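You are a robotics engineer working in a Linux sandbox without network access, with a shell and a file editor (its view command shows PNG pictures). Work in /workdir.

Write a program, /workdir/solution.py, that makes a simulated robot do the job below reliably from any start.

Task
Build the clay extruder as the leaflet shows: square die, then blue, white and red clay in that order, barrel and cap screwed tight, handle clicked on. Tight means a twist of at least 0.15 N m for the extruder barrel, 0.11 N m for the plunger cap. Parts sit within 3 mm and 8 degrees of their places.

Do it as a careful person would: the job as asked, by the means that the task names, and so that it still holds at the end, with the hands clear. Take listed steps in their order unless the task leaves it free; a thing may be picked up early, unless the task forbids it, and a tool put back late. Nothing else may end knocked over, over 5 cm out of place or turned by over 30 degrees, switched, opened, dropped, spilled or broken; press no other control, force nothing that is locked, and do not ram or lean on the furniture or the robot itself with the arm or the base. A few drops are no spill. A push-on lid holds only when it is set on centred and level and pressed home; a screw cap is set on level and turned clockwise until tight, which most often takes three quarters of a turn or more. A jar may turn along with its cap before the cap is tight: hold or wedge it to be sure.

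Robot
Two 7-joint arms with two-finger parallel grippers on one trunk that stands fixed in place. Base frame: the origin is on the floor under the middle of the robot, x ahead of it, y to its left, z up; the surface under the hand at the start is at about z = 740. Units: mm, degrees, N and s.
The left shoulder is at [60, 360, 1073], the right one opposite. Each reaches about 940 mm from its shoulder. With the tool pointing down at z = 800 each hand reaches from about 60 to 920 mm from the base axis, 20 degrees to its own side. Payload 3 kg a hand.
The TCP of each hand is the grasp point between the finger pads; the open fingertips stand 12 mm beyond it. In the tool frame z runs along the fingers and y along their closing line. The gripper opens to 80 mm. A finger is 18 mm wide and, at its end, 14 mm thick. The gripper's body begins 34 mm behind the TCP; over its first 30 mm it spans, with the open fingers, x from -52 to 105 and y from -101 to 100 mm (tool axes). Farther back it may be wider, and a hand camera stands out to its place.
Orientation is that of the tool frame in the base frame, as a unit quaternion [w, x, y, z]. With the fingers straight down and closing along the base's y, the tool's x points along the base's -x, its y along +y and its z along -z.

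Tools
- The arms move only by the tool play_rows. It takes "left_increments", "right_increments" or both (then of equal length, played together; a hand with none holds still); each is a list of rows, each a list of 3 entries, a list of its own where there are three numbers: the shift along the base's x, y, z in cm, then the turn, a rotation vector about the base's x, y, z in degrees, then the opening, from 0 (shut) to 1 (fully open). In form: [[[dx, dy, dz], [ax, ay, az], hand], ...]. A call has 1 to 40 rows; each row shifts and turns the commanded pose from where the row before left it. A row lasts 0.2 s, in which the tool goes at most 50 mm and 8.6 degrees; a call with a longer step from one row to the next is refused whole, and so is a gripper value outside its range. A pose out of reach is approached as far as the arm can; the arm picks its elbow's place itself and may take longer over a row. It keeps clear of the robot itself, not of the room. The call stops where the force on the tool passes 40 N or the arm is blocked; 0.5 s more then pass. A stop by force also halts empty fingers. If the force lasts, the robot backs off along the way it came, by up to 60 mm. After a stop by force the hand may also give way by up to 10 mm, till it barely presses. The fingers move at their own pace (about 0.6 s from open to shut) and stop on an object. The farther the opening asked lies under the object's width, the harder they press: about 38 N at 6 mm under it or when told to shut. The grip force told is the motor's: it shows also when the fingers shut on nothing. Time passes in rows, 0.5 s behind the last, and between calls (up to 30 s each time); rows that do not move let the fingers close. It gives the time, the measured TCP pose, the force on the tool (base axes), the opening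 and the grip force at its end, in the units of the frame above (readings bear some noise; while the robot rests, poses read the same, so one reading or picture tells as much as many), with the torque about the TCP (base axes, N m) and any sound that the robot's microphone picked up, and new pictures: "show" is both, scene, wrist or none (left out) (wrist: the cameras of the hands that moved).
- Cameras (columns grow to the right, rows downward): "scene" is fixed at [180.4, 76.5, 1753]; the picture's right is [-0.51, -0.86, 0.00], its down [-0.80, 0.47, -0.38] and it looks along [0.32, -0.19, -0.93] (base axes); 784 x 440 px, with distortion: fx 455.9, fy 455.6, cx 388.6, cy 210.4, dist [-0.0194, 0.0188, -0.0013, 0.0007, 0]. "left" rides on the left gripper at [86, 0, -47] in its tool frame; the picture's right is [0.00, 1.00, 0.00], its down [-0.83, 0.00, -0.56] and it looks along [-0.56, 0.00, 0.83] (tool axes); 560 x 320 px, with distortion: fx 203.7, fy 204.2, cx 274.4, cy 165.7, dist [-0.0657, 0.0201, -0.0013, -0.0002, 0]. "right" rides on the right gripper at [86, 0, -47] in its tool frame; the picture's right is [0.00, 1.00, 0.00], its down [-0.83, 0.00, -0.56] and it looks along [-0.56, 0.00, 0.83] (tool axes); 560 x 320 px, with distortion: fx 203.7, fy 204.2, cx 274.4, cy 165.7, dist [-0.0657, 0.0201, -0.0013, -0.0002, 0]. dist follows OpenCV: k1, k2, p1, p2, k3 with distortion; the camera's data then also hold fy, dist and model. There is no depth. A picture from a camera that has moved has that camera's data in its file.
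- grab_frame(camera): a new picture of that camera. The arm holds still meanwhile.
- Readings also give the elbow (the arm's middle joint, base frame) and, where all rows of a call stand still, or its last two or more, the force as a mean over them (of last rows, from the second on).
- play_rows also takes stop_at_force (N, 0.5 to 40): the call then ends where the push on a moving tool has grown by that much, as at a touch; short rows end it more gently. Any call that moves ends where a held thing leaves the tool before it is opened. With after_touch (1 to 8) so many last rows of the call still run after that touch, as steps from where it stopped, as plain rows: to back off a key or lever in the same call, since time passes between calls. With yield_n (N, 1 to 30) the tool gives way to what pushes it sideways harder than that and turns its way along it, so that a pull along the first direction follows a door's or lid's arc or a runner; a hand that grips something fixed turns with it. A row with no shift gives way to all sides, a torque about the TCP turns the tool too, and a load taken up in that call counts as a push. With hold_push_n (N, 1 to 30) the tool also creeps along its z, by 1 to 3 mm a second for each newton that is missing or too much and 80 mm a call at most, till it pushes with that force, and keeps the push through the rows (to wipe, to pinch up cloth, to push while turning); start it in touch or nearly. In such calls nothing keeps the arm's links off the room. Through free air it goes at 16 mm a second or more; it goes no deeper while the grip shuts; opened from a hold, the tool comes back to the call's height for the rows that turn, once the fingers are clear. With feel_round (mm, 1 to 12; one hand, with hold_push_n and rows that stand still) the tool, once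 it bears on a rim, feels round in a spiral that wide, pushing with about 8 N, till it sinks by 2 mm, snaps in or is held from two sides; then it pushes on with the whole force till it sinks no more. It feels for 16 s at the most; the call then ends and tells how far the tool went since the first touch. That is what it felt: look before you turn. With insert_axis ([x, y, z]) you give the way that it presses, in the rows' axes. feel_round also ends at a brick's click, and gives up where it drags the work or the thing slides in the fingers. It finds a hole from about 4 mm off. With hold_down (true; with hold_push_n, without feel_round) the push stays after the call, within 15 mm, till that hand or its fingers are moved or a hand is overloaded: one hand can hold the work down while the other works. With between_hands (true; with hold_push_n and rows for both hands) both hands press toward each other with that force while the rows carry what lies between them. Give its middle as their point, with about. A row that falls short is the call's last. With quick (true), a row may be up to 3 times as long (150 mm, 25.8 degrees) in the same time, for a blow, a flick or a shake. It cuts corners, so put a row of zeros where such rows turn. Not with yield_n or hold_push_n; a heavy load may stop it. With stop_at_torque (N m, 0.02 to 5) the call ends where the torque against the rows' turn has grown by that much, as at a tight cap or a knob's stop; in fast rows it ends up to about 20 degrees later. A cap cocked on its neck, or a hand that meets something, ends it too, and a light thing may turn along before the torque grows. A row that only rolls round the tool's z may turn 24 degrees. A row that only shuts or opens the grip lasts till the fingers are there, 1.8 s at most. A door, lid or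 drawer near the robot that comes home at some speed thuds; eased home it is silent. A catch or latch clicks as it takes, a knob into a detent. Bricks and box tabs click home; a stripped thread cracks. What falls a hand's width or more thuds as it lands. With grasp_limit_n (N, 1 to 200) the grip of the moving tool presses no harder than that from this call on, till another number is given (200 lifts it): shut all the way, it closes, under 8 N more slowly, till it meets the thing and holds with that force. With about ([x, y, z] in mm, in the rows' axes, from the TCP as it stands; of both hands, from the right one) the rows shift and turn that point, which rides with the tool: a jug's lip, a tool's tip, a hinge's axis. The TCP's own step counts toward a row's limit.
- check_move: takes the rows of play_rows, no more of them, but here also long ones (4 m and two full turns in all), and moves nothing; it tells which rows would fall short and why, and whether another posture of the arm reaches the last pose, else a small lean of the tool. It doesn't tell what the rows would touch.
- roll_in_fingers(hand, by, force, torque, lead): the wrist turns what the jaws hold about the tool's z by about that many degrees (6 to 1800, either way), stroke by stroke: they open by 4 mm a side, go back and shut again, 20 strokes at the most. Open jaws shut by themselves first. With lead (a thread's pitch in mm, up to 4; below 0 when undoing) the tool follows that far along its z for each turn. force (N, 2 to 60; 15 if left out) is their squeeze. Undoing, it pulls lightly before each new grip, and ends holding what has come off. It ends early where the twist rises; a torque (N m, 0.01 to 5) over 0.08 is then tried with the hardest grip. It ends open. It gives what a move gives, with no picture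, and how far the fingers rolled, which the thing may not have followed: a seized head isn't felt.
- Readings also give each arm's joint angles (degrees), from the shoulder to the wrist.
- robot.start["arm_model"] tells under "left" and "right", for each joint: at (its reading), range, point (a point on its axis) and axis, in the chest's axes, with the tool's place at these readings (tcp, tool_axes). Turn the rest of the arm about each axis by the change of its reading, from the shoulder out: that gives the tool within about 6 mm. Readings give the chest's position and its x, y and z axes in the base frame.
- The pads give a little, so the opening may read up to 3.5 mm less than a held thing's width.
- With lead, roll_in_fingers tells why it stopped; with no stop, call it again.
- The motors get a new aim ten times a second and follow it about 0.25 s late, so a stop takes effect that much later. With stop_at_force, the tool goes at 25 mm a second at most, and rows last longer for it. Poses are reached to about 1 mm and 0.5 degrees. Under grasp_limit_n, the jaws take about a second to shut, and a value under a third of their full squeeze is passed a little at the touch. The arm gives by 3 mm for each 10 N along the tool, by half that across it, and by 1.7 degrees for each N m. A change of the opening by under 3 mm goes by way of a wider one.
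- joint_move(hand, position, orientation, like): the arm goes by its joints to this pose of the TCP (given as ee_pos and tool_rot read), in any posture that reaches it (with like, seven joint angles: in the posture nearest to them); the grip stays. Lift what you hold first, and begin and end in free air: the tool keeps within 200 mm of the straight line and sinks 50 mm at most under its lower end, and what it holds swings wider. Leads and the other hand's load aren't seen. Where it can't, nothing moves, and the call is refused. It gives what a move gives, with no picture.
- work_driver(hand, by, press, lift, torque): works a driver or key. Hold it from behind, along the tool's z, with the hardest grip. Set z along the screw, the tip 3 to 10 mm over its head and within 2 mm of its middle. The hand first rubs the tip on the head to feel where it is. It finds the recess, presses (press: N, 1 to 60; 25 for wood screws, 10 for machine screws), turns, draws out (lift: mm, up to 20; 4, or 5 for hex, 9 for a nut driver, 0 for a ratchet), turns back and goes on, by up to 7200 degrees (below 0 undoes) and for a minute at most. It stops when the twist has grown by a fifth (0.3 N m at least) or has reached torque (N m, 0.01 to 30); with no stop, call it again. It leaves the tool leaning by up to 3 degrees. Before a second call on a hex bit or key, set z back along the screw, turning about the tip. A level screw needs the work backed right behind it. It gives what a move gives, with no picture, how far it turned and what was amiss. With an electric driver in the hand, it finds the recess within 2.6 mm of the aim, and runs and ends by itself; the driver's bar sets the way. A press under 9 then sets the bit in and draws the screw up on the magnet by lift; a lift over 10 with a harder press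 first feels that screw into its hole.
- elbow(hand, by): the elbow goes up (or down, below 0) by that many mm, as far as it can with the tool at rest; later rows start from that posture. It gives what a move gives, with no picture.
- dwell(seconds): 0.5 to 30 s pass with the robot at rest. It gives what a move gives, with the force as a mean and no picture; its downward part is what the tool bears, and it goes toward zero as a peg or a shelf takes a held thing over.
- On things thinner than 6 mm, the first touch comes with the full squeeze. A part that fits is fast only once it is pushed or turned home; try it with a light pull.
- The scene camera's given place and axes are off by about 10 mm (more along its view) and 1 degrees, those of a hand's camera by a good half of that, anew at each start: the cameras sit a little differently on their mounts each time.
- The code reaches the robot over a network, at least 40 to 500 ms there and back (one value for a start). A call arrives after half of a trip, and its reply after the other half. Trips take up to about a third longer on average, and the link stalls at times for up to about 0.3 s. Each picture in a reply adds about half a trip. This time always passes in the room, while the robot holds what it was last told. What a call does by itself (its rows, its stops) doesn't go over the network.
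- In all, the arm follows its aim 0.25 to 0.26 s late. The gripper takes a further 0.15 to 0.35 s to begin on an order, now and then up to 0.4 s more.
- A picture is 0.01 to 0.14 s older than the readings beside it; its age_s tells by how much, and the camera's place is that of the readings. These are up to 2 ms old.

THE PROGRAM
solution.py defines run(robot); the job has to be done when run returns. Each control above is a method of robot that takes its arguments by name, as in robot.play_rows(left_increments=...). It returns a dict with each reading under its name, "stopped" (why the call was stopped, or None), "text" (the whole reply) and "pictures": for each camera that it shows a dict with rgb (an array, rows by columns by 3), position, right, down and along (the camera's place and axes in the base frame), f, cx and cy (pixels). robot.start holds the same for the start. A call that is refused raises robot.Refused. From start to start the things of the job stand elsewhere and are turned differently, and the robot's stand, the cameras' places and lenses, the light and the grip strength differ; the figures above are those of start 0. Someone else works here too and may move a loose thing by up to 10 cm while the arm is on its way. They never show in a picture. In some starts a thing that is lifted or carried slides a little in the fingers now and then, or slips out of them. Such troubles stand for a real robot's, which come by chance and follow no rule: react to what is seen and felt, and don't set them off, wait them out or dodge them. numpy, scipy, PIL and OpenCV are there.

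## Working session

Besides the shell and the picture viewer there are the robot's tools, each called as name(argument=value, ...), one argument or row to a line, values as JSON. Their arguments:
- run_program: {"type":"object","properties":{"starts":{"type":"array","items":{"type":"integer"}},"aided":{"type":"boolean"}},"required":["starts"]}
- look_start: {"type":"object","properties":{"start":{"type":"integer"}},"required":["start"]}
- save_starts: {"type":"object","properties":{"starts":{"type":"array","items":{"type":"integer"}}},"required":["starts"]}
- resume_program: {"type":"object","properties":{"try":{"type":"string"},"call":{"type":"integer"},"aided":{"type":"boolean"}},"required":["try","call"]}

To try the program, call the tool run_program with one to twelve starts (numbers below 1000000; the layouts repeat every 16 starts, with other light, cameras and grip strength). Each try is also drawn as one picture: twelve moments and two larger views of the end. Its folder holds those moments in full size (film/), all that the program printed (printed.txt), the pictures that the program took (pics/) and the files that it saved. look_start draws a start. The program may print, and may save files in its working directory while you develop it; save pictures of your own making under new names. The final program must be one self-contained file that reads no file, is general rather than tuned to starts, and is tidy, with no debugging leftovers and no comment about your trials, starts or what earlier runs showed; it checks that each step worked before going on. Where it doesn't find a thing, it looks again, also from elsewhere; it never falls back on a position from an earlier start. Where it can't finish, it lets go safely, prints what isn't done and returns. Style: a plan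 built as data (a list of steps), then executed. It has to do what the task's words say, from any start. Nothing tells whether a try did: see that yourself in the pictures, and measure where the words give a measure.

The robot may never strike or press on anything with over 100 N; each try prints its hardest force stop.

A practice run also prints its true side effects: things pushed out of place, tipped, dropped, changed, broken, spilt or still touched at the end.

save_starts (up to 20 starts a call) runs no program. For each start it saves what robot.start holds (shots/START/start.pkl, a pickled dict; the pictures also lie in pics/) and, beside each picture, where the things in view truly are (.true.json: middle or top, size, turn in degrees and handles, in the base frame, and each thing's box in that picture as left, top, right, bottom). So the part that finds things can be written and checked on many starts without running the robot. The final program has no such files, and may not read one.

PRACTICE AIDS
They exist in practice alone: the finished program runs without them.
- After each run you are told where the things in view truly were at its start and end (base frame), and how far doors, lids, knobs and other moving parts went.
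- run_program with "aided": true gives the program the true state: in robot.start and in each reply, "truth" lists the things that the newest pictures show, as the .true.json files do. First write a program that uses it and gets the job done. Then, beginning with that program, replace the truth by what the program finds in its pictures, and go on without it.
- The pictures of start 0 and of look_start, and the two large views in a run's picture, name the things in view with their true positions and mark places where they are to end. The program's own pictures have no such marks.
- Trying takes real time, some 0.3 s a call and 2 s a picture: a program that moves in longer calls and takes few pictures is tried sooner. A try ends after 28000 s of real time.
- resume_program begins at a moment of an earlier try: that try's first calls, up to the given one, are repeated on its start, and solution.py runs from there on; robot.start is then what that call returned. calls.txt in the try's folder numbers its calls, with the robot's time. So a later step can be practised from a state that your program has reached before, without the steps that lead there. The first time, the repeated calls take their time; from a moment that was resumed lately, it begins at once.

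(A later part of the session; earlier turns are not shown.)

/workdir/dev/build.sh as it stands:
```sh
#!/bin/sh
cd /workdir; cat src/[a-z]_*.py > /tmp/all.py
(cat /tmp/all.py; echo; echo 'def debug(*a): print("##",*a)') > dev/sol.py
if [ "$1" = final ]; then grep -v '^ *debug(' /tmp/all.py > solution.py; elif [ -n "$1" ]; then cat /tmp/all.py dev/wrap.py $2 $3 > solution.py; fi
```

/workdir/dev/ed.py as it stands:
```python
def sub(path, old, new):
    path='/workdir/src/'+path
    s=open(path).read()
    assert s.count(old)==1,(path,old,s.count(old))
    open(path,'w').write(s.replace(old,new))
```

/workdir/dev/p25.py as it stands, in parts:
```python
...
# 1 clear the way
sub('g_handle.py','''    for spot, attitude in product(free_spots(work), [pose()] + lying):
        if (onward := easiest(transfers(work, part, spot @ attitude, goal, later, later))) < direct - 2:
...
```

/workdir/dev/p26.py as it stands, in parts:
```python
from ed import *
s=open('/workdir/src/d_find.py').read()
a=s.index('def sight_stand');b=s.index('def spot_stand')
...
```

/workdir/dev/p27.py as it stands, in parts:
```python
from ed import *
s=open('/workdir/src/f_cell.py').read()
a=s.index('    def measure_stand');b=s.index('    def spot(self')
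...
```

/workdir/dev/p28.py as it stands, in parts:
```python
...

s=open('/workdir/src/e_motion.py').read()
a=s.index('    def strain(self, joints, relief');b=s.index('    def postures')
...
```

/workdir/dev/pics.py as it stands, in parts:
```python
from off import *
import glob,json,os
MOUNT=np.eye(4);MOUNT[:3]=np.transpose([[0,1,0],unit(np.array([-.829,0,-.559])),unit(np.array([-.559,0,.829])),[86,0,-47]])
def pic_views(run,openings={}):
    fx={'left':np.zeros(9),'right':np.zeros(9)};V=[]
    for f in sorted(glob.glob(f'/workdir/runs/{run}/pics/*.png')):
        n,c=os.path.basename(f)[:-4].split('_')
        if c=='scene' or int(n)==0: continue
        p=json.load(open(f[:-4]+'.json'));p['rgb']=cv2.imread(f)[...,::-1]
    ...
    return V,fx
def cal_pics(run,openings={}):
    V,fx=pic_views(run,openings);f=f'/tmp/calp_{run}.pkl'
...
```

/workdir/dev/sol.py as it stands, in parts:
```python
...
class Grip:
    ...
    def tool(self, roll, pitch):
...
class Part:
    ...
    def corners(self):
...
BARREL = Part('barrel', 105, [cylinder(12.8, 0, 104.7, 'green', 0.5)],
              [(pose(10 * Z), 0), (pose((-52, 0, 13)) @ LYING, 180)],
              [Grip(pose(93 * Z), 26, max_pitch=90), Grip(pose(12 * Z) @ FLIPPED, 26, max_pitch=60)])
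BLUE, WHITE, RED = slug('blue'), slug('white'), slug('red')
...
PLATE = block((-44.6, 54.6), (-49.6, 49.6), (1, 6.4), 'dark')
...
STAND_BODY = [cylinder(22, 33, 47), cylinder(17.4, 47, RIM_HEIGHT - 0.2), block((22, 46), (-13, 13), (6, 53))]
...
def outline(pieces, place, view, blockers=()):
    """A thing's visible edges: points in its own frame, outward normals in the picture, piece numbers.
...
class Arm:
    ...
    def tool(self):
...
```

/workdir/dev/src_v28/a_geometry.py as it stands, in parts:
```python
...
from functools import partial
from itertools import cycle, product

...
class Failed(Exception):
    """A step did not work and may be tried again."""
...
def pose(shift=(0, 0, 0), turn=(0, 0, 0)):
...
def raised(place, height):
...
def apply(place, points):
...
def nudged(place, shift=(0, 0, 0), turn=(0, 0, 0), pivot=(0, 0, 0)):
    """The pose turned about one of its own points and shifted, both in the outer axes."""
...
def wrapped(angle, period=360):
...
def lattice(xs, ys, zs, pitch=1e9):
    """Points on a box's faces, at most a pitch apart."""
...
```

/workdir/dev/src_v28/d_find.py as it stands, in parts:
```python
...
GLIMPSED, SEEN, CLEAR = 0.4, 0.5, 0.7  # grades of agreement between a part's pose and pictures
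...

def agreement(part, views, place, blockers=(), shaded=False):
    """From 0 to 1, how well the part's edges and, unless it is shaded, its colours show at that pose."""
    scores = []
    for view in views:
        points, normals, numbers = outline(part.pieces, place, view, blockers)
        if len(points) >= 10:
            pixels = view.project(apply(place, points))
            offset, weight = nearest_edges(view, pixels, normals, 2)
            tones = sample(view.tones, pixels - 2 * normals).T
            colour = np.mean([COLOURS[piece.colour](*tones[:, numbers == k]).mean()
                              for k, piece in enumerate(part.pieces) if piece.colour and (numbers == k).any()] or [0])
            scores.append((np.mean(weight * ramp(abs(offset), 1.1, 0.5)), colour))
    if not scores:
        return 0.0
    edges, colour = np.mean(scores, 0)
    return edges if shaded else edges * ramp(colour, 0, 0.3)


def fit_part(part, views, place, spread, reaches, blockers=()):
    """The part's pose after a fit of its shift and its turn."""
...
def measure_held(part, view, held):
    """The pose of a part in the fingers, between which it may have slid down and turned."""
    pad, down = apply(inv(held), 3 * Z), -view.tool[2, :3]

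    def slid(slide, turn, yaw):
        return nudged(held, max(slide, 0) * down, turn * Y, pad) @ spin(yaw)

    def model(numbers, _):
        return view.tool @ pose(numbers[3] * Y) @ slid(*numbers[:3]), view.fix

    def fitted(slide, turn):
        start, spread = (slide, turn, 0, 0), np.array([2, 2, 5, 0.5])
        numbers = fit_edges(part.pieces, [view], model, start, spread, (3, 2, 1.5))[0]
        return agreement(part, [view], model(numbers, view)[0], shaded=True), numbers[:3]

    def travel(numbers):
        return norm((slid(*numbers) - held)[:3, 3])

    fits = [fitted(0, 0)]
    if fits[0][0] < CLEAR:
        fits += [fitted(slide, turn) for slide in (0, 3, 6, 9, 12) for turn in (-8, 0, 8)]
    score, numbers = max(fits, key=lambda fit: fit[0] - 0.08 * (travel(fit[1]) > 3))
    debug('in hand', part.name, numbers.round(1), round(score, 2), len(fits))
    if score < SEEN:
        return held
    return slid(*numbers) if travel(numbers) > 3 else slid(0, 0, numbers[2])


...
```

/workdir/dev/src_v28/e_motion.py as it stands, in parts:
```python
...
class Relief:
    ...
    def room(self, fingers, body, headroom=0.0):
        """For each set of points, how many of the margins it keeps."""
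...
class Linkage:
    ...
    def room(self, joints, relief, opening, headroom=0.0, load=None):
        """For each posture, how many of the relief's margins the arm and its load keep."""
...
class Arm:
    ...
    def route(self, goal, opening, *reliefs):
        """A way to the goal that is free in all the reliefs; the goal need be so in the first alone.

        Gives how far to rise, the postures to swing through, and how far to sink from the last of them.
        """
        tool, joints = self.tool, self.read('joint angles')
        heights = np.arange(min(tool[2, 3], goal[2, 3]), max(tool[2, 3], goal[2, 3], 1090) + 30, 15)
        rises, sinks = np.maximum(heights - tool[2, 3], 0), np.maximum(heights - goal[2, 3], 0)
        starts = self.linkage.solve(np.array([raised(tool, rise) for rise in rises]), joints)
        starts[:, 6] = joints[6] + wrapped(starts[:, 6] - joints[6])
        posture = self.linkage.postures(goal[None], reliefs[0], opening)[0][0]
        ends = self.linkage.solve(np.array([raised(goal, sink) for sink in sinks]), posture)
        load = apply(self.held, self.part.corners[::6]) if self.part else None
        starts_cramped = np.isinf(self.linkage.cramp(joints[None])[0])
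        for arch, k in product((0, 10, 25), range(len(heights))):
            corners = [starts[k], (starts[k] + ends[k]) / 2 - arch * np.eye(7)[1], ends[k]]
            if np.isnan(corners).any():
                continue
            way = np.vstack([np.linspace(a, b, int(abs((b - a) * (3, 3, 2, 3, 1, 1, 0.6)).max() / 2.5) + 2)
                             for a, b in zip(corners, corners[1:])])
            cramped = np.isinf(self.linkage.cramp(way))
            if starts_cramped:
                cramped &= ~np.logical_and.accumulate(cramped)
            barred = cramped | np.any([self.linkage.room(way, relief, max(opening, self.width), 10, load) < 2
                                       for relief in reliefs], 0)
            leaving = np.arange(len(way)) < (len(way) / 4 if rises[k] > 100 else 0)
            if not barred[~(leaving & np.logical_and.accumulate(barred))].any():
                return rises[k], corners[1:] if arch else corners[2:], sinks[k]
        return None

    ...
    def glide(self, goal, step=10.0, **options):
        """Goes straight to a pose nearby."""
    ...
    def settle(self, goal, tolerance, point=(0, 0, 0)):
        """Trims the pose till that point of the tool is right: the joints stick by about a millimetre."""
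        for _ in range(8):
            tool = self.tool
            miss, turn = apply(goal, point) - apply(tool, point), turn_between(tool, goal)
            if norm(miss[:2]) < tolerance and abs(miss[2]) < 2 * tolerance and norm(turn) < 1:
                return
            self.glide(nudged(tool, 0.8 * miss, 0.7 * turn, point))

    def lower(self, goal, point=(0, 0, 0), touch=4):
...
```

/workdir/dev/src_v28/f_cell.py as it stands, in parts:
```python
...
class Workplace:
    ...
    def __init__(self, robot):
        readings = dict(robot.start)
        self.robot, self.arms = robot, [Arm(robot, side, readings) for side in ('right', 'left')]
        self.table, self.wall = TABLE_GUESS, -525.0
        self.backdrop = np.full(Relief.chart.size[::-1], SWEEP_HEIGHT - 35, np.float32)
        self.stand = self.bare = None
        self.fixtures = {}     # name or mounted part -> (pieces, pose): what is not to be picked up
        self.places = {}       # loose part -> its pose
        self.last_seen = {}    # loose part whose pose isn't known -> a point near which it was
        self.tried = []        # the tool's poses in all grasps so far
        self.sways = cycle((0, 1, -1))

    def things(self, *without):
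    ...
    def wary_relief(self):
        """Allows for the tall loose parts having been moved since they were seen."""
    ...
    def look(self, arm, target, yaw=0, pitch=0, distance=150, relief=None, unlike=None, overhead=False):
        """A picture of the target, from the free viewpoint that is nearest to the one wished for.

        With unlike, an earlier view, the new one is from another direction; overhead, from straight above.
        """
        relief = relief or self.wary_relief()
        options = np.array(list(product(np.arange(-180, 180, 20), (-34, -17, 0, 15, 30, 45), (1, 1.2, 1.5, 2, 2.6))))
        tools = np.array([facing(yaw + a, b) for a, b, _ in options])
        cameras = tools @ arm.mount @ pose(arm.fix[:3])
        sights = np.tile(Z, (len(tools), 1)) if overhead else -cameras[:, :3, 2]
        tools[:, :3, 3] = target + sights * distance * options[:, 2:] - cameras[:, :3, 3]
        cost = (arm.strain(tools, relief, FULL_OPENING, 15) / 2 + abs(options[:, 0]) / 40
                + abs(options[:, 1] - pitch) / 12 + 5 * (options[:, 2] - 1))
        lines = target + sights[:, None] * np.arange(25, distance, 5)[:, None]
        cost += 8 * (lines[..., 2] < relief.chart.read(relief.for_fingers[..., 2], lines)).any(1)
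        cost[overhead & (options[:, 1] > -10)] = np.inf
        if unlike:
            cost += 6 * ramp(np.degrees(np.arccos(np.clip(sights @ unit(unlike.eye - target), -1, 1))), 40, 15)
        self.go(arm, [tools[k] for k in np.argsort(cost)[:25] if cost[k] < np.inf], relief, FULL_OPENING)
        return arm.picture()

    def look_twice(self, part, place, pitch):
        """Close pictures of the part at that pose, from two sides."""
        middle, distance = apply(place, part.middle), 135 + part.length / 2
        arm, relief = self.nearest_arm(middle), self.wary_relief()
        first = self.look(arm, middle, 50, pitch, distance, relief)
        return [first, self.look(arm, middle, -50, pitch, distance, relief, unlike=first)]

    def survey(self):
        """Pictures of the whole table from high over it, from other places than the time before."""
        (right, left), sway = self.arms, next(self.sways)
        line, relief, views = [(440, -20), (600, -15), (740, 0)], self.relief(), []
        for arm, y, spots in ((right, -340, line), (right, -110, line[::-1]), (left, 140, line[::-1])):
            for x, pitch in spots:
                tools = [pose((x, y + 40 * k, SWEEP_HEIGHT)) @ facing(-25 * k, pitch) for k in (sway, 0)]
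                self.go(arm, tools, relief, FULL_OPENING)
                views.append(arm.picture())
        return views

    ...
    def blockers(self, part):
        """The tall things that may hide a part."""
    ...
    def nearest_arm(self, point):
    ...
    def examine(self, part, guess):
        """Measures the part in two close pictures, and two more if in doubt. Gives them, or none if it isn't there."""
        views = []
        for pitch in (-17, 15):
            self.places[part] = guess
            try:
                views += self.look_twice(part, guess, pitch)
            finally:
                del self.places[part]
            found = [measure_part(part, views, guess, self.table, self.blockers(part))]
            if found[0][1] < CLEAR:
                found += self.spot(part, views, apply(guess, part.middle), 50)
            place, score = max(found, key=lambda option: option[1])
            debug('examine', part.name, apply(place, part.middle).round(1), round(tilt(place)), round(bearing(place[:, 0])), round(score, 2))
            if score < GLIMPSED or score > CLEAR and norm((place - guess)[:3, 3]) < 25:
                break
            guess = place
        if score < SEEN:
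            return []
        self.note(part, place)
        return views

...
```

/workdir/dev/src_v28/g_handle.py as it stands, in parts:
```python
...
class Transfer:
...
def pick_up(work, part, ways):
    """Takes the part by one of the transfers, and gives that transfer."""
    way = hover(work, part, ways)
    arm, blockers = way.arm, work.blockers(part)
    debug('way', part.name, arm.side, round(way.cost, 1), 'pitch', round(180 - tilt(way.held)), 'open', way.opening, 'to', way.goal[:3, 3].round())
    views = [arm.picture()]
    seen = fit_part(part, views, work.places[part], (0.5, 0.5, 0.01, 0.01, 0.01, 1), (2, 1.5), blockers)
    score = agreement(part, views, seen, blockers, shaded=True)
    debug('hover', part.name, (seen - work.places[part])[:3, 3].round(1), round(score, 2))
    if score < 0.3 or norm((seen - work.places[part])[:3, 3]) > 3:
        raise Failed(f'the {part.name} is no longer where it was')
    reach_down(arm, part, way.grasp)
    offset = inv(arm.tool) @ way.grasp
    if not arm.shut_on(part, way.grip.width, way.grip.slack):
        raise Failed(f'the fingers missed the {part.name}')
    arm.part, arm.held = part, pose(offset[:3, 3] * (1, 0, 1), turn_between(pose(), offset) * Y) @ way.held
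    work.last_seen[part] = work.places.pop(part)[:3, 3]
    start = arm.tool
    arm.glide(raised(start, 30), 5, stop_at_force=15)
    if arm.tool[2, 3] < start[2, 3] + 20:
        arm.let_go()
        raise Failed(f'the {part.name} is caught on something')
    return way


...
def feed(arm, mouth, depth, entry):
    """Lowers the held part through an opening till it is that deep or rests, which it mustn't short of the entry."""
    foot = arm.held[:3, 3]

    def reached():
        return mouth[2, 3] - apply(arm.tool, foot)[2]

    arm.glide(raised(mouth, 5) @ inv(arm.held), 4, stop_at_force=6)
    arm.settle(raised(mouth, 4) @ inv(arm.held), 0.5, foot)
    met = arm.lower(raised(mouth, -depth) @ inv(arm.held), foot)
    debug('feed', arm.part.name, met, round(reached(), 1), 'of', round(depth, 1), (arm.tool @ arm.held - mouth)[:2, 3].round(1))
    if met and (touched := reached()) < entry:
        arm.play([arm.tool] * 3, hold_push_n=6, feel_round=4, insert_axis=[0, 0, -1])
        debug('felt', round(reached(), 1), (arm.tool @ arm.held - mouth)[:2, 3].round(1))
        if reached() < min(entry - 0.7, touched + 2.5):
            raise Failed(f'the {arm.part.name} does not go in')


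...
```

View /tmp/m.png

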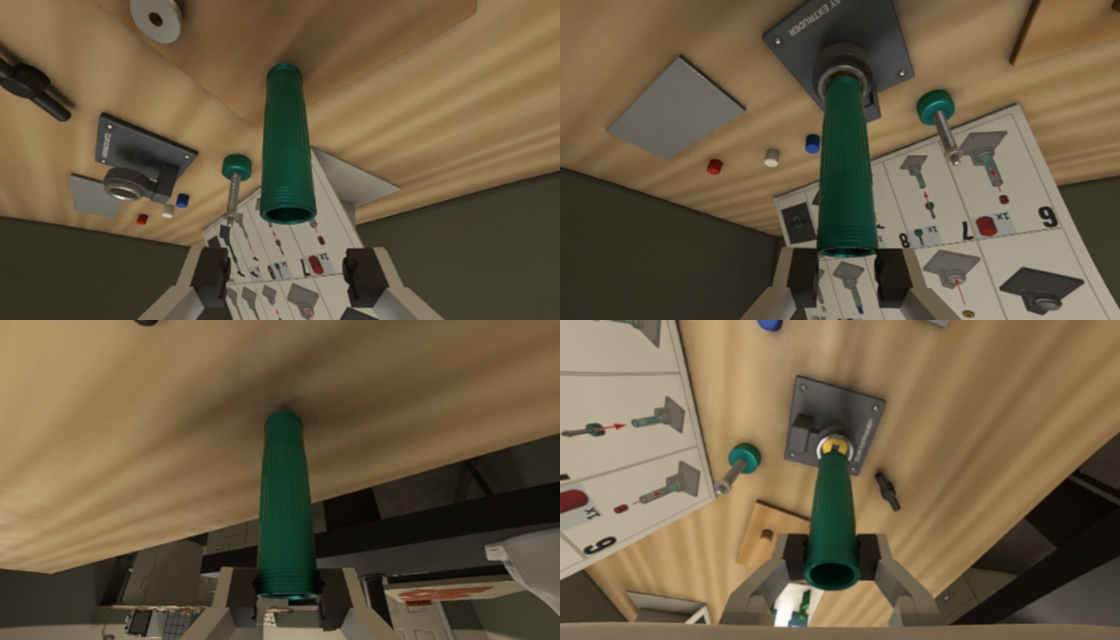

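```bash
cd /workdir/dev
python3 - <<'E'
from ed import sub
# routes: the fingers count as one solid block
sub('e_motion.py','''        load = apply(self.held, self.part.corners[::6]) if self.part else None
''','''        opening = max(opening, self.width)
        load = lattice((-10, 10), (-opening / 2 - 16, opening / 2 + 16), (-10, 12), 14)  # the fingers and their gap
        if self.part:
            load = np.vstack([load, apply(self.held, self.part.corners[::6])])
''')
sub('e_motion.py','''            barred = cramped | np.any([self.linkage.room(way, relief, max(opening, self.width), 10, load) < 2
                                       for relief in reliefs], 0)
''','''            rooms = [self.linkage.room(way, relief, opening, 10, load) for relief in reliefs]
            barred = cramped | (np.min(rooms, 0) < 2)
''')
sub('e_motion.py','''            self.glide(nudged(tool, 0.8 * miss, 0.7 * turn, point))
''','''            if self.glide(nudged(tool, 0.8 * miss, 0.7 * turn, point), stop_at_force=8)['stopped']:
                return
''')
# looking
sub('a_geometry.py','from itertools import cycle, product','from itertools import count, product')
sub('f_cell.py','''        self.sways = cycle((0, 1, -1))
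''','''        self.sways = (wrapped(0.764 * k, 2) for k in count())  # from -1 to 1, so that no look repeats another
''')
sub('f_cell.py','''        lines = target + sights[:, None] * np.arange(25, distance, 5)[:, None]
''','''        lines = target + sights[:, None] * np.linspace(25, distance * options[:, 2], 60).T[..., None]
''')
sub('f_cell.py','''        arm, relief = self.nearest_arm(middle), self.wary_relief()
        first = self.look(arm, middle, 50, pitch, distance, relief)
        return [first, self.look(arm, middle, -50, pitch, distance, relief, unlike=first)]
''','''        arm, relief, yaw = self.nearest_arm(middle), self.wary_relief(), 25 * next(self.sways)
        first = self.look(arm, middle, yaw + 50, pitch, distance, relief)
        return [first, self.look(arm, middle, yaw - 50, pitch, distance, relief, unlike=first)]
''')
sub('f_cell.py','''            if score < GLIMPSED or score > CLEAR and norm((place - guess)[:3, 3]) < 25:
''','''            showing = sum(in_sight(part, view, place, self.blockers(part)) for view in views)
            if score < GLIMPSED and showing or score > CLEAR and showing > 1 and norm((place - guess)[:3, 3]) < 25:
''')
sub('d_find.py','''def agreement(part''','''def in_sight(part, view, place, blockers):
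    """Whether the blockers leave most of the part's outline free."""
    return len(outline(part.pieces, place, view, blockers)[0]) > len(outline(part.pieces, place, view)[0]) / 2


def agreement(part''')
# hover check
sub('g_handle.py','''    seen = fit_part(part, views, work.places[part], (0.5, 0.5, 0.01, 0.01, 0.01, 1), (2, 1.5), blockers)
''','''    seen = fit_part(part, views, work.places[part], (2, 2, 0.01, 0.01, 0.01, 3), (6, 4, 2, 1.5), blockers)
''')
sub('g_handle.py','''norm((seen - work.places[part])[:3, 3]) > 3:''','''norm((seen - work.places[part])[:3, 3]) > 4:''')
# sliding
sub('d_find.py','for slide in (0, 3, 6, 9, 12) for turn','for slide in range(0, int(min(part.length + 6, 22)), 3) for turn')
sub('g_handle.py','''    arm.glide(raised(mouth, 5) @ inv(arm.held), 4, stop_at_force=6)
''','''    if arm.glide(raised(mouth, 5) @ inv(arm.held), 4, stop_at_force=6)['stopped'] and reached() < -7:
        raise Failed(f'the {arm.part.name} has slid in the fingers')
''')
E
grep -n "count" ../src/*.py | cut -c1-150
```

```text
../src/a_geometry.py:10:from itertools import count, product
../src/a_geometry.py:93:def circle(radius, height, count=48):
../src/a_geometry.py:94:    angles = np.arange(count) * 2 * np.pi / count
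../src/a_geometry.py:95:    return np.c_[radius * np.cos(angles), radius * np.sin(angles), np.full(count, float(height))]
../src/c_sight.py:122:def matches(views, chart, template, yaws, count, spacing=20):
../src/c_sight.py:139:    for _ in range(count):
../src/c_sight.py:160:        count = int(np.clip(lengths[-1] / 1.5, 16, 120))
../src/c_sight.py:161:        along = (np.arange(count) + 0.5) * lengths[-1] / count
../src/d_find.py:112:def spot_part(part, views, chart, table, count):
../src/d_find.py:119:                  for score, x, y, yaw in matches(views, chart, part_template(part, stance), yaws, count)]
../src/d_find.py:124:def nearest_views(views, point, count=6):
../src/d_find.py:127:    return sorted(showing, key=lambda view: norm(view.eye - point))[:count]
../src/e_motion.py:232:        count = int(max(1, min(40, np.ceil(norm(shift) / step)), np.ceil(norm(turn) / 6)))
../src/e_motion.py:233:        return self.play([nudged(start, shift * k / count, turn * k / count) for k in range(1, count + 1)], **options)
../src/f_cell.py:20:        self.sways = (wrapped(0.764 * k, 2) for k in count())  # from -1 to 1, so that no look repeats another
../src/g_handle.py:21:    The easiest come first; a grasp like one that has been tried counts as harder.
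```

```bash
cd /workdir/dev; python3 - <<'E'
from ed import sub
sub('a_geometry.py','from itertools import count, product','from itertools import product')
sub('f_cell.py','''        self.sways = (wrapped(0.764 * k, 2) for k in count())  # from -1 to 1, so that no look repeats another
''','''        self.last_sway = -0.764

    def sway(self):
        """A number from -1 to 1, at first 0 and then ever another, so that no look repeats an earlier one."""
        self.last_sway = wrapped(self.last_sway + 0.764, 2)
        return self.last_sway
''')
sub('f_cell.py','25 * next(self.sways)','25 * self.sway()')
sub('f_cell.py','self.arms, next(self.sways)','self.arms, self.sway()')
sub('d_find.py','''        fits += [fitted(slide, turn) for slide in range(0, int(min(part.length + 6, 22)), 3) for turn in (-8, 0, 8)]
''','''        reserve = min(13 - ((apply(held, part.corners) - 3 * Z) @ down).min(), 25)
        fits += [fitted(slide, turn) for slide in np.arange(0, reserve, 3) for turn in (-8, 0, 8)]
''')
E
./build.sh; cat > t11.py <<'E'
from pics import *
V,st=cal_pics('042_start151',{115:25.3,133:25.3,160:25.3})
for n in (115,133,160):
    v=V[n];held=inv(v.tool)@pose(apply(v.tool,3*Z)-93*Z);t=time.time();h=measure_held(BARREL,v,held);print(n,(v.tool@h)[:3,3].round(1),round(time.time()-t,1))
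V,st=cal_pics('042_start147',{349:43})
B=[([PLATE]+STAND_BODY,st),(BARREL.pieces,raised(st,48))];q=pose((673.5,-109.1,746))
print([in_sight(RED,V[n],q,B) for n in (343,345)])
s=fit_part(RED,[V[349]],q,(2,2,.01,.01,.01,3),(6,4,2,1.5),B);print((s-q)[:3,3].round(1),agreement(RED,[V[349]],s,B,True))
E
python3 t11.py
```

```text
## in hand barrel [18.8  1.3  2.3] 0.76 28
115 [ 757.8 -129.2  802.1] 0.7
## in hand barrel [13.8 -2.7  3.7] 0.86 28
133 [555.1 -67.3 751.3] 0.7
## in hand barrel [ 1.3 -0.5 -2.4] 0.82 1
160 [ 760.3 -131.   821.6] 0.0
[True, False]
[-5.7  1.4 -0. ] 0.10743637635460716
```

```bash
cd /workdir; rm -rf dev/src_v29; cp -r src dev/src_v29; dev/build.sh dev; python3 dev/undefined.py dev/sol.py | grep -v "unused local"
```

```text
unused {'run'}
unused methods []
long []
```

run_program(
  starts=[147,152,153,154,155,156,157,158,159,161],
  aided=true,
)

```text
start 147: the program ran to its end; ended at 894 s after 511 calls; force stops 0; side effects: none; picture: runs/047_start147/film.png
truly, at the start (base frame, mm): square die middle [521.0, 237.0, 761.0], turned -91.0 degrees; clay slug middle [691.0, -20.0, 750.0], turned 89.0 degrees; clay slug middle [628.0, -121.0, 750.0], turned 104.0 degrees; clay slug middle [674.0, -108.0, 750.0], turned 56.0 degrees; extruder barrel middle [600.0, 149.0, 802.0], turned -91.0 degrees; plunger cap middle [502.0, -98.0, 781.0], turned -97.0 degrees; tee handle middle [664.0, -188.0, 750.0], turned 54.0 degrees; leaf rod middle [575.0, 338.0, 763.0], turned -103.0 degrees; leaf rod middle [575.0, 397.0, 763.0], turned -80.0 degrees; leaf rod middle [650.0, 397.0, 763.0], turned -91.0 degrees; filler rod middle [575.0, 456.0, 763.0], turned -97.0 degrees; filler rod middle [655.0, 456.0, 763.0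], turned -90.0 degrees; clay work tile middle [615.0, 455.0, 743.0], turned -90.0 degrees; filler rod middle [575.0, 513.0, 763.0], turned -85.0 degrees; triangle die middle [520.0, 180.0, 761.0], turned -91.0 degrees; filler rod middle [655.0, 513.0, 763.0], turned -91.0 degrees
truly, at the end (base frame, mm): clay slug middle [611.0, -30.0, 818.0], turned 107.0 degrees; extruder barrel middle [610.0, -30.0, 840.0], turned -106.0 degrees; plunger cap middle [610.0, -30.0, 925.0], turned -93.0 degrees; tee handle middle [610.0, -30.0, 967.0], turned 90.0 degrees; leaf rod middle [575.0, 397.0, 763.0], turned -80.0 degrees; leaf rod middle [575.0, 338.0, 763.0], turned -103.0 degrees; filler rod middle [575.0, 456.0, 763.0], turned -97.0 degrees; filler rod middle [575.0, 513.0, 763.0], turned -85.0 degrees; leaf rod middle [650.0, 397.0, 763.0], turned -91.0 degrees; triangle die middle [520.0, 180.0, 761.0], turned -91.0 degrees; small tile middle [575.0, -250.0, 743.0], turned -90.0 degrees; clay work tile middle [615.0, 455.0, 743.0], turned -90.0 degrees; filler rod middle [575.0, 570.0, 763.0], turned -102.0 degrees; filler rod middle [655.0, 456.0, 763.0], turned -90.0 degrees; filler rod middle [655.0, 513.0, 763.0], turned -91.0 degrees; die board middle [560.0, 179.0, 755.0], turned -91.0 degrees
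calls 511 real 817 cpu 95

start 152: the program ran to its end; ended at 986 s after 565 calls; force stops 0; side effects: none; picture: runs/047_start152/film.png
truly, at the start (base frame, mm): square die middle [491.0, 202.0, 761.0], turned -86.0 degrees; clay slug middle [662.0, -210.0, 750.0], turned 50.0 degrees; clay slug middle [384.0, -205.0, 750.0], turned 36.0 degrees; clay slug middle [609.0, 2.0, 750.0], turned 25.0 degrees; extruder barrel middle [577.0, 120.0, 802.0], turned -86.0 degrees; plunger cap middle [663.0, -73.0, 781.0], turned 137.0 degrees; tee handle middle [749.0, -274.0, 750.0], turned 109.0 degrees; small tile middle [525.0, -300.0, 743.0], turned -90.0 degrees; leaf rod middle [525.0, 288.0, 763.0], turned -103.0 degrees; triangle die middle [495.0, 145.0, 761.0], turned -86.0 degrees; leaf rod middle [600.0, 347.0, 763.0], turned -91.0 degrees; die board middle [535.0, 147.0, 755.0], turned -86.0 degrees; leaf rod middle [525.0, 347.0, 763.0], turned -80.0 degrees; round die middle [498.0, 88.0, 761.0], turned -86.0 degrees; filler rod middle [605.0, 406.0, 763.0], turned -90.0 degrees; filler rod middle [525.0, 406.0, 763.0], turned -97.0 degrees
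truly, at the end (base frame, mm): clay slug middle [561.0, -80.0, 838.0], turned 21.0 degrees; extruder barrel middle [560.0, -80.0, 840.0], turned -91.0 degrees; plunger cap middle [560.0, -80.0, 925.0], turned 141.0 degrees; tee handle middle [560.0, -80.0, 967.0], turned -90.0 degrees; filler rod middle [525.0, 406.0, 763.0], turned -97.0 degrees; leaf rod middle [525.0, 347.0, 763.0], turned -80.0 degrees; filler rod middle [525.0, 463.0, 763.0], turned -85.0 degrees; leaf rod middle [525.0, 288.0, 763.0], turned -103.0 degrees; filler rod middle [525.0, 520.0, 763.0], turned -102.0 degrees; small tile middle [525.0, -300.0, 743.0], turned -90.0 degrees; leaf rod middle [600.0, 347.0, 763.0], turned -91.0 degrees; filler rod middle [605.0, 406.0, 763.0], turned -90.0 degrees; clay work tile middle [565.0, 405.0, 743.0], turned -90.0 degrees; filler rod middle [605.0, 463.0, 763.0], turned -91.0 degrees; filler rod middle [605.0, 520.0, 763.0], turned -93.0 degrees; triangle die middle [495.0, 145.0, 761.0], turned -86.0 degrees
lay the square die in the cup: the square die slipped out of the fingers
drop in the white clay: the white clay is no longer where it was
calls 565 real 848 cpu 79

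start 153: the program ran to its end; ended at 1029 s after 529 calls; force stops 0; side effects: none; picture: runs/047_start153/film.png
truly, at the start (base frame, mm): square die middle [535.0, 206.0, 761.0], turned -94.0 degrees; clay slug middle [679.0, -302.0, 750.0], turned 44.0 degrees; clay slug middle [675.0, -185.0, 750.0], turned -10.0 degrees; clay slug middle [478.0, -343.0, 750.0], turned 91.0 degrees; extruder barrel middle [609.0, 114.0, 802.0], turned -94.0 degrees; plunger cap middle [529.0, -195.0, 781.0], turned 82.0 degrees; tee handle middle [368.0, -262.0, 750.0], turned 96.0 degrees; small tile middle [539.0, -339.0, 743.0], turned -86.0 degrees; triangle die middle [532.0, 149.0, 761.0], turned -94.0 degrees; leaf rod middle [525.0, 288.0, 763.0], turned -103.0 degrees; round die middle [528.0, 92.0, 761.0], turned -94.0 degrees; die board middle [571.0, 147.0, 755.0], turned -94.0 degrees; leaf rod middle [525.0, 347.0, 763.0], turned -80.0 degrees; leaf rod middle [600.0, 347.0, 763.0], turned -91.0 degrees; filler rod middle [525.0, 406.0, 763.0], turned -97.0 degrees; filler rod middle [605.0, 406.0, 763.0], turned -90.0 degrees
truly, at the end (base frame, mm): clay slug middle [560.0, -80.0, 798.0], turned 41.0 degrees; clay slug middle [560.0, -80.0, 818.0], turned 2.0 degrees; clay slug middle [560.0, -80.0, 838.0], turned -112.0 degrees; extruder barrel middle [560.0, -80.0, 840.0], turned -108.0 degrees; plunger cap middle [560.0, -80.0, 925.0], turned 78.0 degrees; tee handle middle [560.0, -80.0, 967.0], turned 90.0 degrees; filler rod middle [525.0, 406.0, 763.0], turned -97.0 degrees; leaf rod middle [525.0, 347.0, 763.0], turned -80.0 degrees; filler rod middle [525.0, 463.0, 763.0], turned -85.0 degrees; leaf rod middle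 [525.0, 288.0, 763.0], turned -103.0 degrees; filler rod middle [525.0, 520.0, 763.0], turned -102.0 degrees; small tile middle [539.0, -339.0, 743.0], turned -86.0 degrees; leaf rod middle [600.0, 347.0, 763.0], turned -91.0 degrees; filler rod middle [605.0, 406.0, 763.0], turned -90.0 degrees; clay work tile middle [565.0, 405.0, 743.0], turned -90.0 degrees; filler rod middle [605.0, 463.0, 763.0], turned -91.0 degrees
calls 529 real 869 cpu 94

start 154: the program ran to its end; ended at 822 s after 453 calls; force stops 0; side effects: none; picture: runs/047_start154/film.png
truly, at the start (base frame, mm): square die middle [571.0, 201.0, 761.0], turned -112.0 degrees; clay slug middle [661.0, -418.0, 750.0], turned 132.0 degrees; clay slug middle [627.0, -277.0, 750.0], turned 73.0 degrees; clay slug middle [547.0, -203.0, 756.0], turned -53.0 degrees; extruder barrel middle [612.0, 90.0, 802.0], turned -112.0 degrees; plunger cap middle [657.0, -170.0, 781.0], turned 146.0 degrees; tee handle middle [679.0, -294.0, 750.0], turned 75.0 degrees; small tile middle [520.0, -243.0, 743.0], turned -87.0 degrees; triangle die middle [549.0, 148.0, 761.0], turned -112.0 degrees; die board middle [586.0, 133.0, 755.0], turned -112.0 degrees; round die middle [527.0, 95.0, 761.0], turned -112.0 degrees; leaf rod middle [525.0, 288.0, 763.0], turned -103.0 degrees; leaf rod middle [600.0, 347.0, 763.0], turned -91.0 degrees; leaf rod middle [525.0, 347.0, 763.0], turned -80.0 degrees; filler rod middle [605.0, 406.0, 763.0], turned -90.0 degrees; filler rod middle [525.0, 406.0, 763.0], turned -97.0 degrees
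truly, at the end (base frame, mm): clay slug middle [560.0, -80.0, 798.0], turned 151.0 degrees; clay slug middle [561.0, -80.0, 818.0], turned 66.0 degrees; extruder barrel middle [560.0, -80.0, 840.0], turned -127.0 degrees; plunger cap middle [560.0, -80.0, 925.0], turned 140.0 degrees; tee handle middle [560.0, -80.0, 967.0], turned 90.0 degrees; filler rod middle [525.0, 406.0, 763.0], turned -97.0 degrees; leaf rod middle [525.0, 347.0, 763.0], turned -80.0 degrees; filler rod middle [525.0, 463.0, 763.0], turned -85.0 degrees; leaf rod middle [525.0, 288.0, 763.0], turned -103.0 degrees; filler rod middle [525.0, 520.0, 763.0], turned -102.0 degrees; leaf rod middle [600.0, 347.0, 763.0], turned -91.0 degrees; filler rod middle [605.0, 406.0, 763.0], turned -90.0 degrees; clay work tile middle [565.0, 405.0, 743.0], turned -90.0 degrees; filler rod middle [605.0, 463.0, 763.0], turned -91.0 degrees; small tile middle [520.0, -243.0, 743.0], turned -87.0 degrees; filler rod middle [605.0, 520.0, 763.0], turned -93.0 degrees
calls 453 real 692 cpu 64

start 155: the program ran to its end; ended at 817 s after 473 calls; force stops 0; side effects: none; picture: runs/047_start155/film.png
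truly, at the start (base frame, mm): square die middle [675.0, 109.0, 761.0], turned -91.0 degrees; clay slug middle [767.0, -183.0, 750.0], turned 96.0 degrees; clay slug middle [502.0, -209.0, 756.0], turned 1.0 degrees; clay slug middle [551.0, -263.0, 756.0], turned -131.0 degrees; extruder barrel middle [753.0, 21.0, 802.0], turned -91.0 degrees; plunger cap middle [681.0, -363.0, 781.0], turned 17.0 degrees; tee handle middle [760.0, -324.0, 750.0], turned -104.0 degrees; triangle die middle [673.0, 52.0, 761.0], turned -91.0 degrees; leaf rod middle [625.0, 238.0, 763.0], turned -103.0 degrees; round die middle [672.0, -5.0, 761.0], turned -91.0 degrees; die board middle [713.0, 52.0, 755.0], turned -91.0 degrees; leaf rod middle [625.0, 297.0, 763.0], turned -80.0 degrees; leaf rod middle [700.0, 297.0, 763.0], turned -91.0 degrees; small tile middle [542.0, -292.0, 743.0], turned -58.0 degrees; filler rod middle [625.0, 356.0, 763.0], turned -97.0 degrees; filler rod middle [705.0, 356.0, 763.0], turned -90.0 degrees
truly, at the end (base frame, mm): square die middle [660.0, -130.0, 785.0], turned -88.0 degrees; clay slug middle [660.0, -130.0, 798.0], turned 85.0 degrees; clay slug middle [660.0, -130.0, 818.0], turned -5.0 degrees; clay slug middle [659.0, -130.0, 838.0], turned -146.0 degrees; extruder barrel middle [660.0, -130.0, 840.0], turned -110.0 degrees; plunger cap middle [660.0, -130.0, 925.0], turned 12.0 degrees; tee handle middle [660.0, -130.0, 967.0], turned -90.0 degrees; small tile middle [542.0, -292.0, 743.0], turned -58.0 degrees; filler rod middle [625.0, 413.0, 763.0], turned -85.0 degrees; filler rod middle [625.0, 356.0, 763.0], turned -97.0 degrees; filler rod middle [625.0, 470.0, 763.0], turned -102.0 degrees; leaf rod middle [625.0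, 297.0, 763.0], turned -80.0 degrees; leaf rod middle [625.0, 238.0, 763.0], turned -103.0 degrees; clay work tile middle [665.0, 355.0, 743.0], turned -90.0 degrees; filler rod middle [705.0, 413.0, 763.0], turned -91.0 degrees; filler rod middle [705.0, 356.0, 763.0], turned -90.0 degrees
calls 473 real 685 cpu 65

start 156: the program ran to its end; ended at 968 s after 568 calls; force stops 0; side effects: none; picture: runs/047_start156/film.png
truly, at the start (base frame, mm): square die middle [457.0, 210.0, 761.0], turned -91.0 degrees; clay slug middle [474.0, -11.0, 750.0], turned 99.0 degrees; clay slug middle [585.0, 27.0, 750.0], turned 69.0 degrees; clay slug middle [647.0, -27.0, 750.0], turned 130.0 degrees; extruder barrel middle [535.0, 122.0, 802.0], turned -91.0 degrees; plunger cap middle [339.0, -249.0, 781.0], turned 89.0 degrees; tee handle middle [620.0, -189.0, 750.0], turned 34.0 degrees; small tile middle [525.0, -300.0, 743.0], turned -90.0 degrees; leaf rod middle [525.0, 288.0, 763.0], turned -103.0 degrees; triangle die middle [455.0, 153.0, 761.0], turned -91.0 degrees; die board middle [495.0, 152.0, 755.0], turned -91.0 degrees; leaf rod middle [525.0, 347.0, 763.0], turned -80.0 degrees; leaf rod middle [600.0, 347.0, 763.0], turned -91.0 degrees; round die middle [454.0, 96.0, 761.0], turned -91.0 degrees; leaflet middle [824.0, -60.0, 873.0], turned -98.0 degrees; filler rod middle [525.0, 406.0, 763.0], turned -97.0 degrees
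truly, at the end (base frame, mm): extruder barrel middle [560.0, -80.0, 840.0], turned -104.0 degrees; plunger cap middle [560.0, -80.0, 925.0], turned 81.0 degrees; tee handle middle [560.0, -80.0, 967.0], turned 90.0 degrees; filler rod middle [525.0, 406.0, 763.0], turned -97.0 degrees; leaf rod middle [525.0, 347.0, 763.0], turned -80.0 degrees; filler rod middle [525.0, 463.0, 763.0], turned -85.0 degrees; leaf rod middle [525.0, 288.0, 763.0], turned -103.0 degrees; filler rod middle [525.0, 520.0, 763.0], turned -102.0 degrees; small tile middle [525.0, -300.0, 743.0], turned -90.0 degrees; leaf rod middle [600.0, 347.0, 763.0], turned -91.0 degrees; filler rod middle [605.0, 406.0, 763.0], turned -90.0 degrees; clay work tile middle [565.0, 405.0, 743.0], turned -90.0 degrees; filler rod middle [605.0, 463.0, 763.0], turned -91.0 degrees; filler rod middle [605.0, 520.0, 763.0], turned -93.0 degrees; triangle die middle [455.0, 153.0, 761.0], turned -91.0 degrees; die board middle [495.0, 152.0, 755.0], turned -91.0 degrees
lay the square die in the cup: the square die slipped out of the fingers
calls 568 real 817 cpu 73

start 157: the program ran to its end; ended at 837 s after 475 calls; force stops 0; side effects: none; picture: runs/047_start157/film.png
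truly, at the start (base frame, mm): square die middle [608.0, 197.0, 761.0], turned -91.0 degrees; clay slug middle [506.0, -38.0, 750.0], turned -71.0 degrees; clay slug middle [779.0, -172.0, 750.0], turned -132.0 degrees; clay slug middle [692.0, -145.0, 750.0], turned 128.0 degrees; extruder barrel middle [686.0, 108.0, 802.0], turned -91.0 degrees; plunger cap middle [725.0, -92.0, 781.0], turned 21.0 degrees; tee handle middle [736.0, -292.0, 750.0], turned -30.0 degrees; leaf rod middle [575.0, 338.0, 763.0], turned -103.0 degrees; triangle die middle [607.0, 140.0, 761.0], turned -91.0 degrees; leaf rod middle [575.0, 397.0, 763.0], turned -80.0 degrees; die board middle [647.0, 139.0, 755.0], turned -91.0 degrees; round die middle [606.0, 83.0, 761.0], turned -91.0 degrees; small tile middle [575.0, -250.0, 743.0], turned -90.0 degrees; leaf rod middle [650.0, 397.0, 763.0], turned -91.0 degrees; filler rod middle [575.0, 456.0, 763.0], turned -97.0 degrees; filler rod middle [655.0, 456.0, 763.0], turned -90.0 degrees
truly, at the end (base frame, mm): clay slug middle [610.0, -30.0, 798.0], turned -66.0 degrees; clay slug middle [609.0, -30.0, 818.0], turned -132.0 degrees; clay slug middle [610.0, -30.0, 838.0], turned 132.0 degrees; extruder barrel middle [610.0, -30.0, 840.0], turned -115.0 degrees; plunger cap middle [610.0, -30.0, 925.0], turned 15.0 degrees; tee handle middle [610.0, -30.0, 967.0], turned -90.0 degrees; leaf rod middle [575.0, 397.0, 763.0], turned -80.0 degrees; leaf rod middle [575.0, 338.0, 763.0], turned -103.0 degrees; filler rod middle [575.0, 456.0, 763.0], turned -97.0 degrees; filler rod middle [575.0, 513.0, 763.0], turned -85.0 degrees; leaf rod middle [650.0, 397.0, 763.0], turned -91.0 degrees; small tile middle [575.0, -250.0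, 743.0], turned -90.0 degrees; clay work tile middle [615.0, 455.0, 743.0], turned -90.0 degrees; filler rod middle [575.0, 570.0, 763.0], turned -102.0 degrees; filler rod middle [655.0, 456.0, 763.0], turned -90.0 degrees; filler rod middle [655.0, 513.0, 763.0], turned -91.0 degrees
calls 475 real 716 cpu 66

start 158: the program ran to its end; ended at 878 s after 515 calls; force stops 0; side effects: none; picture: runs/047_start158/film.png
truly, at the start (base frame, mm): square die middle [560.0, 221.0, 761.0], turned -95.0 degrees; clay slug middle [813.0, -39.0, 750.0], turned -21.0 degrees; clay slug middle [718.0, -403.0, 750.0], turned -7.0 degrees; clay slug middle [662.0, -126.0, 750.0], turned 91.0 degrees; extruder barrel middle [632.0, 128.0, 802.0], turned -95.0 degrees; plunger cap middle [808.0, -144.0, 781.0], turned 153.0 degrees; tee handle middle [813.0, -244.0, 750.0], turned 73.0 degrees; triangle die middle [555.0, 164.0, 761.0], turned -95.0 degrees; round die middle [550.0, 108.0, 761.0], turned -95.0 degrees; die board middle [595.0, 161.0, 755.0], turned -95.0 degrees; small tile middle [675.0, -250.0, 743.0], turned -90.0 degrees; leaf rod middle [675.0, 338.0, 763.0], turned -103.0 degrees; leaf rod middle [675.0, 397.0, 763.0], turned -80.0 degrees; filler rod middle [675.0, 456.0, 763.0], turned -97.0 degrees; leaf rod middle [750.0, 397.0, 763.0], turned -91.0 degrees
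truly, at the end (base frame, mm): clay slug middle [711.0, -30.0, 838.0], turned 89.0 degrees; extruder barrel middle [710.0, -30.0, 840.0], turned -109.0 degrees; plunger cap middle [710.0, -30.0, 925.0], turned 144.0 degrees; tee handle middle [710.0, -30.0, 967.0], turned 90.0 degrees; leaf rod middle [675.0, 397.0, 763.0], turned -80.0 degrees; leaf rod middle [675.0, 338.0, 763.0], turned -103.0 degrees; triangle die middle [555.0, 164.0, 761.0], turned -95.0 degrees; filler rod middle [675.0, 456.0, 763.0], turned -97.0 degrees; filler rod middle [675.0, 513.0, 763.0], turned -85.0 degrees; die board middle [595.0, 161.0, 755.0], turned -95.0 degrees; round die middle [550.0, 108.0, 761.0], turned -95.0 degrees
calls 515 real 741 cpu 70

start 159: the program ran to its end; ended at 950 s after 540 calls; force stops 0; side effects: none; picture: runs/047_start159/film.png
truly, at the start (base frame, mm): square die middle [416.0, 197.0, 761.0], turned -97.0 degrees; clay slug middle [461.0, -457.0, 750.0], turned -116.0 degrees; clay slug middle [544.0, -198.0, 750.0], turned 44.0 degrees; clay slug middle [479.0, -287.0, 756.0], turned 91.0 degrees; extruder barrel middle [484.0, 101.0, 802.0], turned -97.0 degrees; plunger cap middle [434.0, -19.0, 781.0], turned 109.0 degrees; tee handle middle [606.0, -174.0, 750.0], turned 84.0 degrees; leaflet middle [810.0, -143.0, 873.0], turned -84.0 degrees; leaf rod middle [525.0, 288.0, 763.0], turned -103.0 degrees; leaf rod middle [600.0, 347.0, 763.0], turned -91.0 degrees; leaf rod middle [525.0, 347.0, 763.0], turned -80.0 degrees; filler rod middle [605.0, 406.0, 763.0], turned -90.0 degrees; small tile middle [419.0, -244.0, 743.0], turned -54.0 degrees; die board middle [449.0, 135.0, 755.0], turned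 -97.0 degrees; triangle die middle [409.0, 140.0, 761.0], turned -97.0 degrees; filler rod middle [525.0, 406.0, 763.0], turned -97.0 degrees
truly, at the end (base frame, mm): square die middle [560.0, -80.0, 785.0], turned -93.0 degrees; clay slug middle [560.0, -80.0, 798.0], turned -120.0 degrees; clay slug middle [559.0, -80.0, 818.0], turned 52.0 degrees; clay slug middle [560.0, -80.0, 838.0], turned 84.0 degrees; extruder barrel middle [560.0, -80.0, 840.0], turned -107.0 degrees; plunger cap middle [560.0, -80.0, 925.0], turned 101.0 degrees; tee handle middle [560.0, -80.0, 967.0], turned -90.0 degrees; filler rod middle [525.0, 406.0, 763.0], turned -97.0 degrees; leaf rod middle [525.0, 347.0, 763.0], turned -80.0 degrees; filler rod middle [525.0, 463.0, 763.0], turned -85.0 degrees; leaf rod middle [525.0, 288.0, 763.0], turned -103.0 degrees; filler rod middle [525.0, 520.0, 763.0], turned -102.0 degrees; small tile middle [419.0, -244.0, 743.0], turned -54.0 degrees; leaf rod middle [600.0, 347.0, 763.0], turned -91.0 degrees; filler rod middle [605.0, 406.0, 763.0], turned -90.0 degrees; clay work tile middle [565.0, 405.0, 743.0], turned -90.0 degrees
calls 540 real 808 cpu 81

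start 161: the program ran to its end; ended at 989 s after 539 calls; force stops 0; side effects: none; picture: runs/047_start161/film.png
truly, at the start (base frame, mm): square die middle [571.0, 251.0, 761.0], turned -89.0 degrees; clay slug middle [553.0, -64.0, 753.0], turned -156.0 degrees; clay slug middle [717.0, -77.0, 750.0], turned -53.0 degrees; clay slug middle [641.0, -130.0, 750.0], turned -26.0 degrees; extruder barrel middle [653.0, 166.0, 802.0], turned -89.0 degrees; plunger cap middle [569.0, 69.0, 781.0], turned -80.0 degrees; tee handle middle [677.0, -283.0, 750.0], turned 167.0 degrees; small tile middle [575.0, -250.0, 743.0], turned -90.0 degrees; leaf rod middle [575.0, 338.0, 763.0], turned -103.0 degrees; triangle die middle [573.0, 194.0, 761.0], turned -89.0 degrees; leaf rod middle [650.0, 397.0, 763.0], turned -91.0 degrees; die board middle [613.0, 195.0, 755.0], turned -89.0 degrees; leaf rod middle [575.0, 397.0, 763.0], turned -80.0 degrees; round die middle [574.0, 137.0, 761.0], turned -89.0 degrees; filler rod middle [655.0, 456.0, 763.0], turned -90.0 degrees; filler rod middle [575.0, 456.0, 763.0], turned -97.0 degrees
truly, at the end (base frame, mm): extruder barrel middle [610.0, -30.0, 840.0], turned -114.0 degrees; plunger cap middle [610.0, -30.0, 925.0], turned -79.0 degrees; tee handle middle [610.0, -30.0, 967.0], turned 90.0 degrees; leaf rod middle [575.0, 397.0, 763.0], turned -80.0 degrees; leaf rod middle [575.0, 338.0, 763.0], turned -103.0 degrees; filler rod middle [575.0, 456.0, 763.0], turned -97.0 degrees; filler rod middle [575.0, 513.0, 763.0], turned -85.0 degrees; leaf rod middle [650.0, 397.0, 763.0], turned -91.0 degrees; small tile middle [575.0, -250.0, 743.0], turned -90.0 degrees; clay work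 tile middle [615.0, 455.0, 743.0], turned -90.0 degrees; filler rod middle [575.0, 570.0, 763.0], turned -102.0 degrees; filler rod middle [655.0, 456.0, 763.0], turned -90.0 degrees; triangle die middle [573.0, 194.0, 761.0], turned -89.0 degrees; filler rod middle [655.0, 513.0, 763.0], turned -91.0 degrees; die board middle [613.0, 195.0, 755.0], turned -89.0 degrees; round die middle [574.0, 137.0, 761.0], turned -89.0 degrees
drop in the red clay: the red clay is no longer where it was
calls 539 real 830 cpu 73
```

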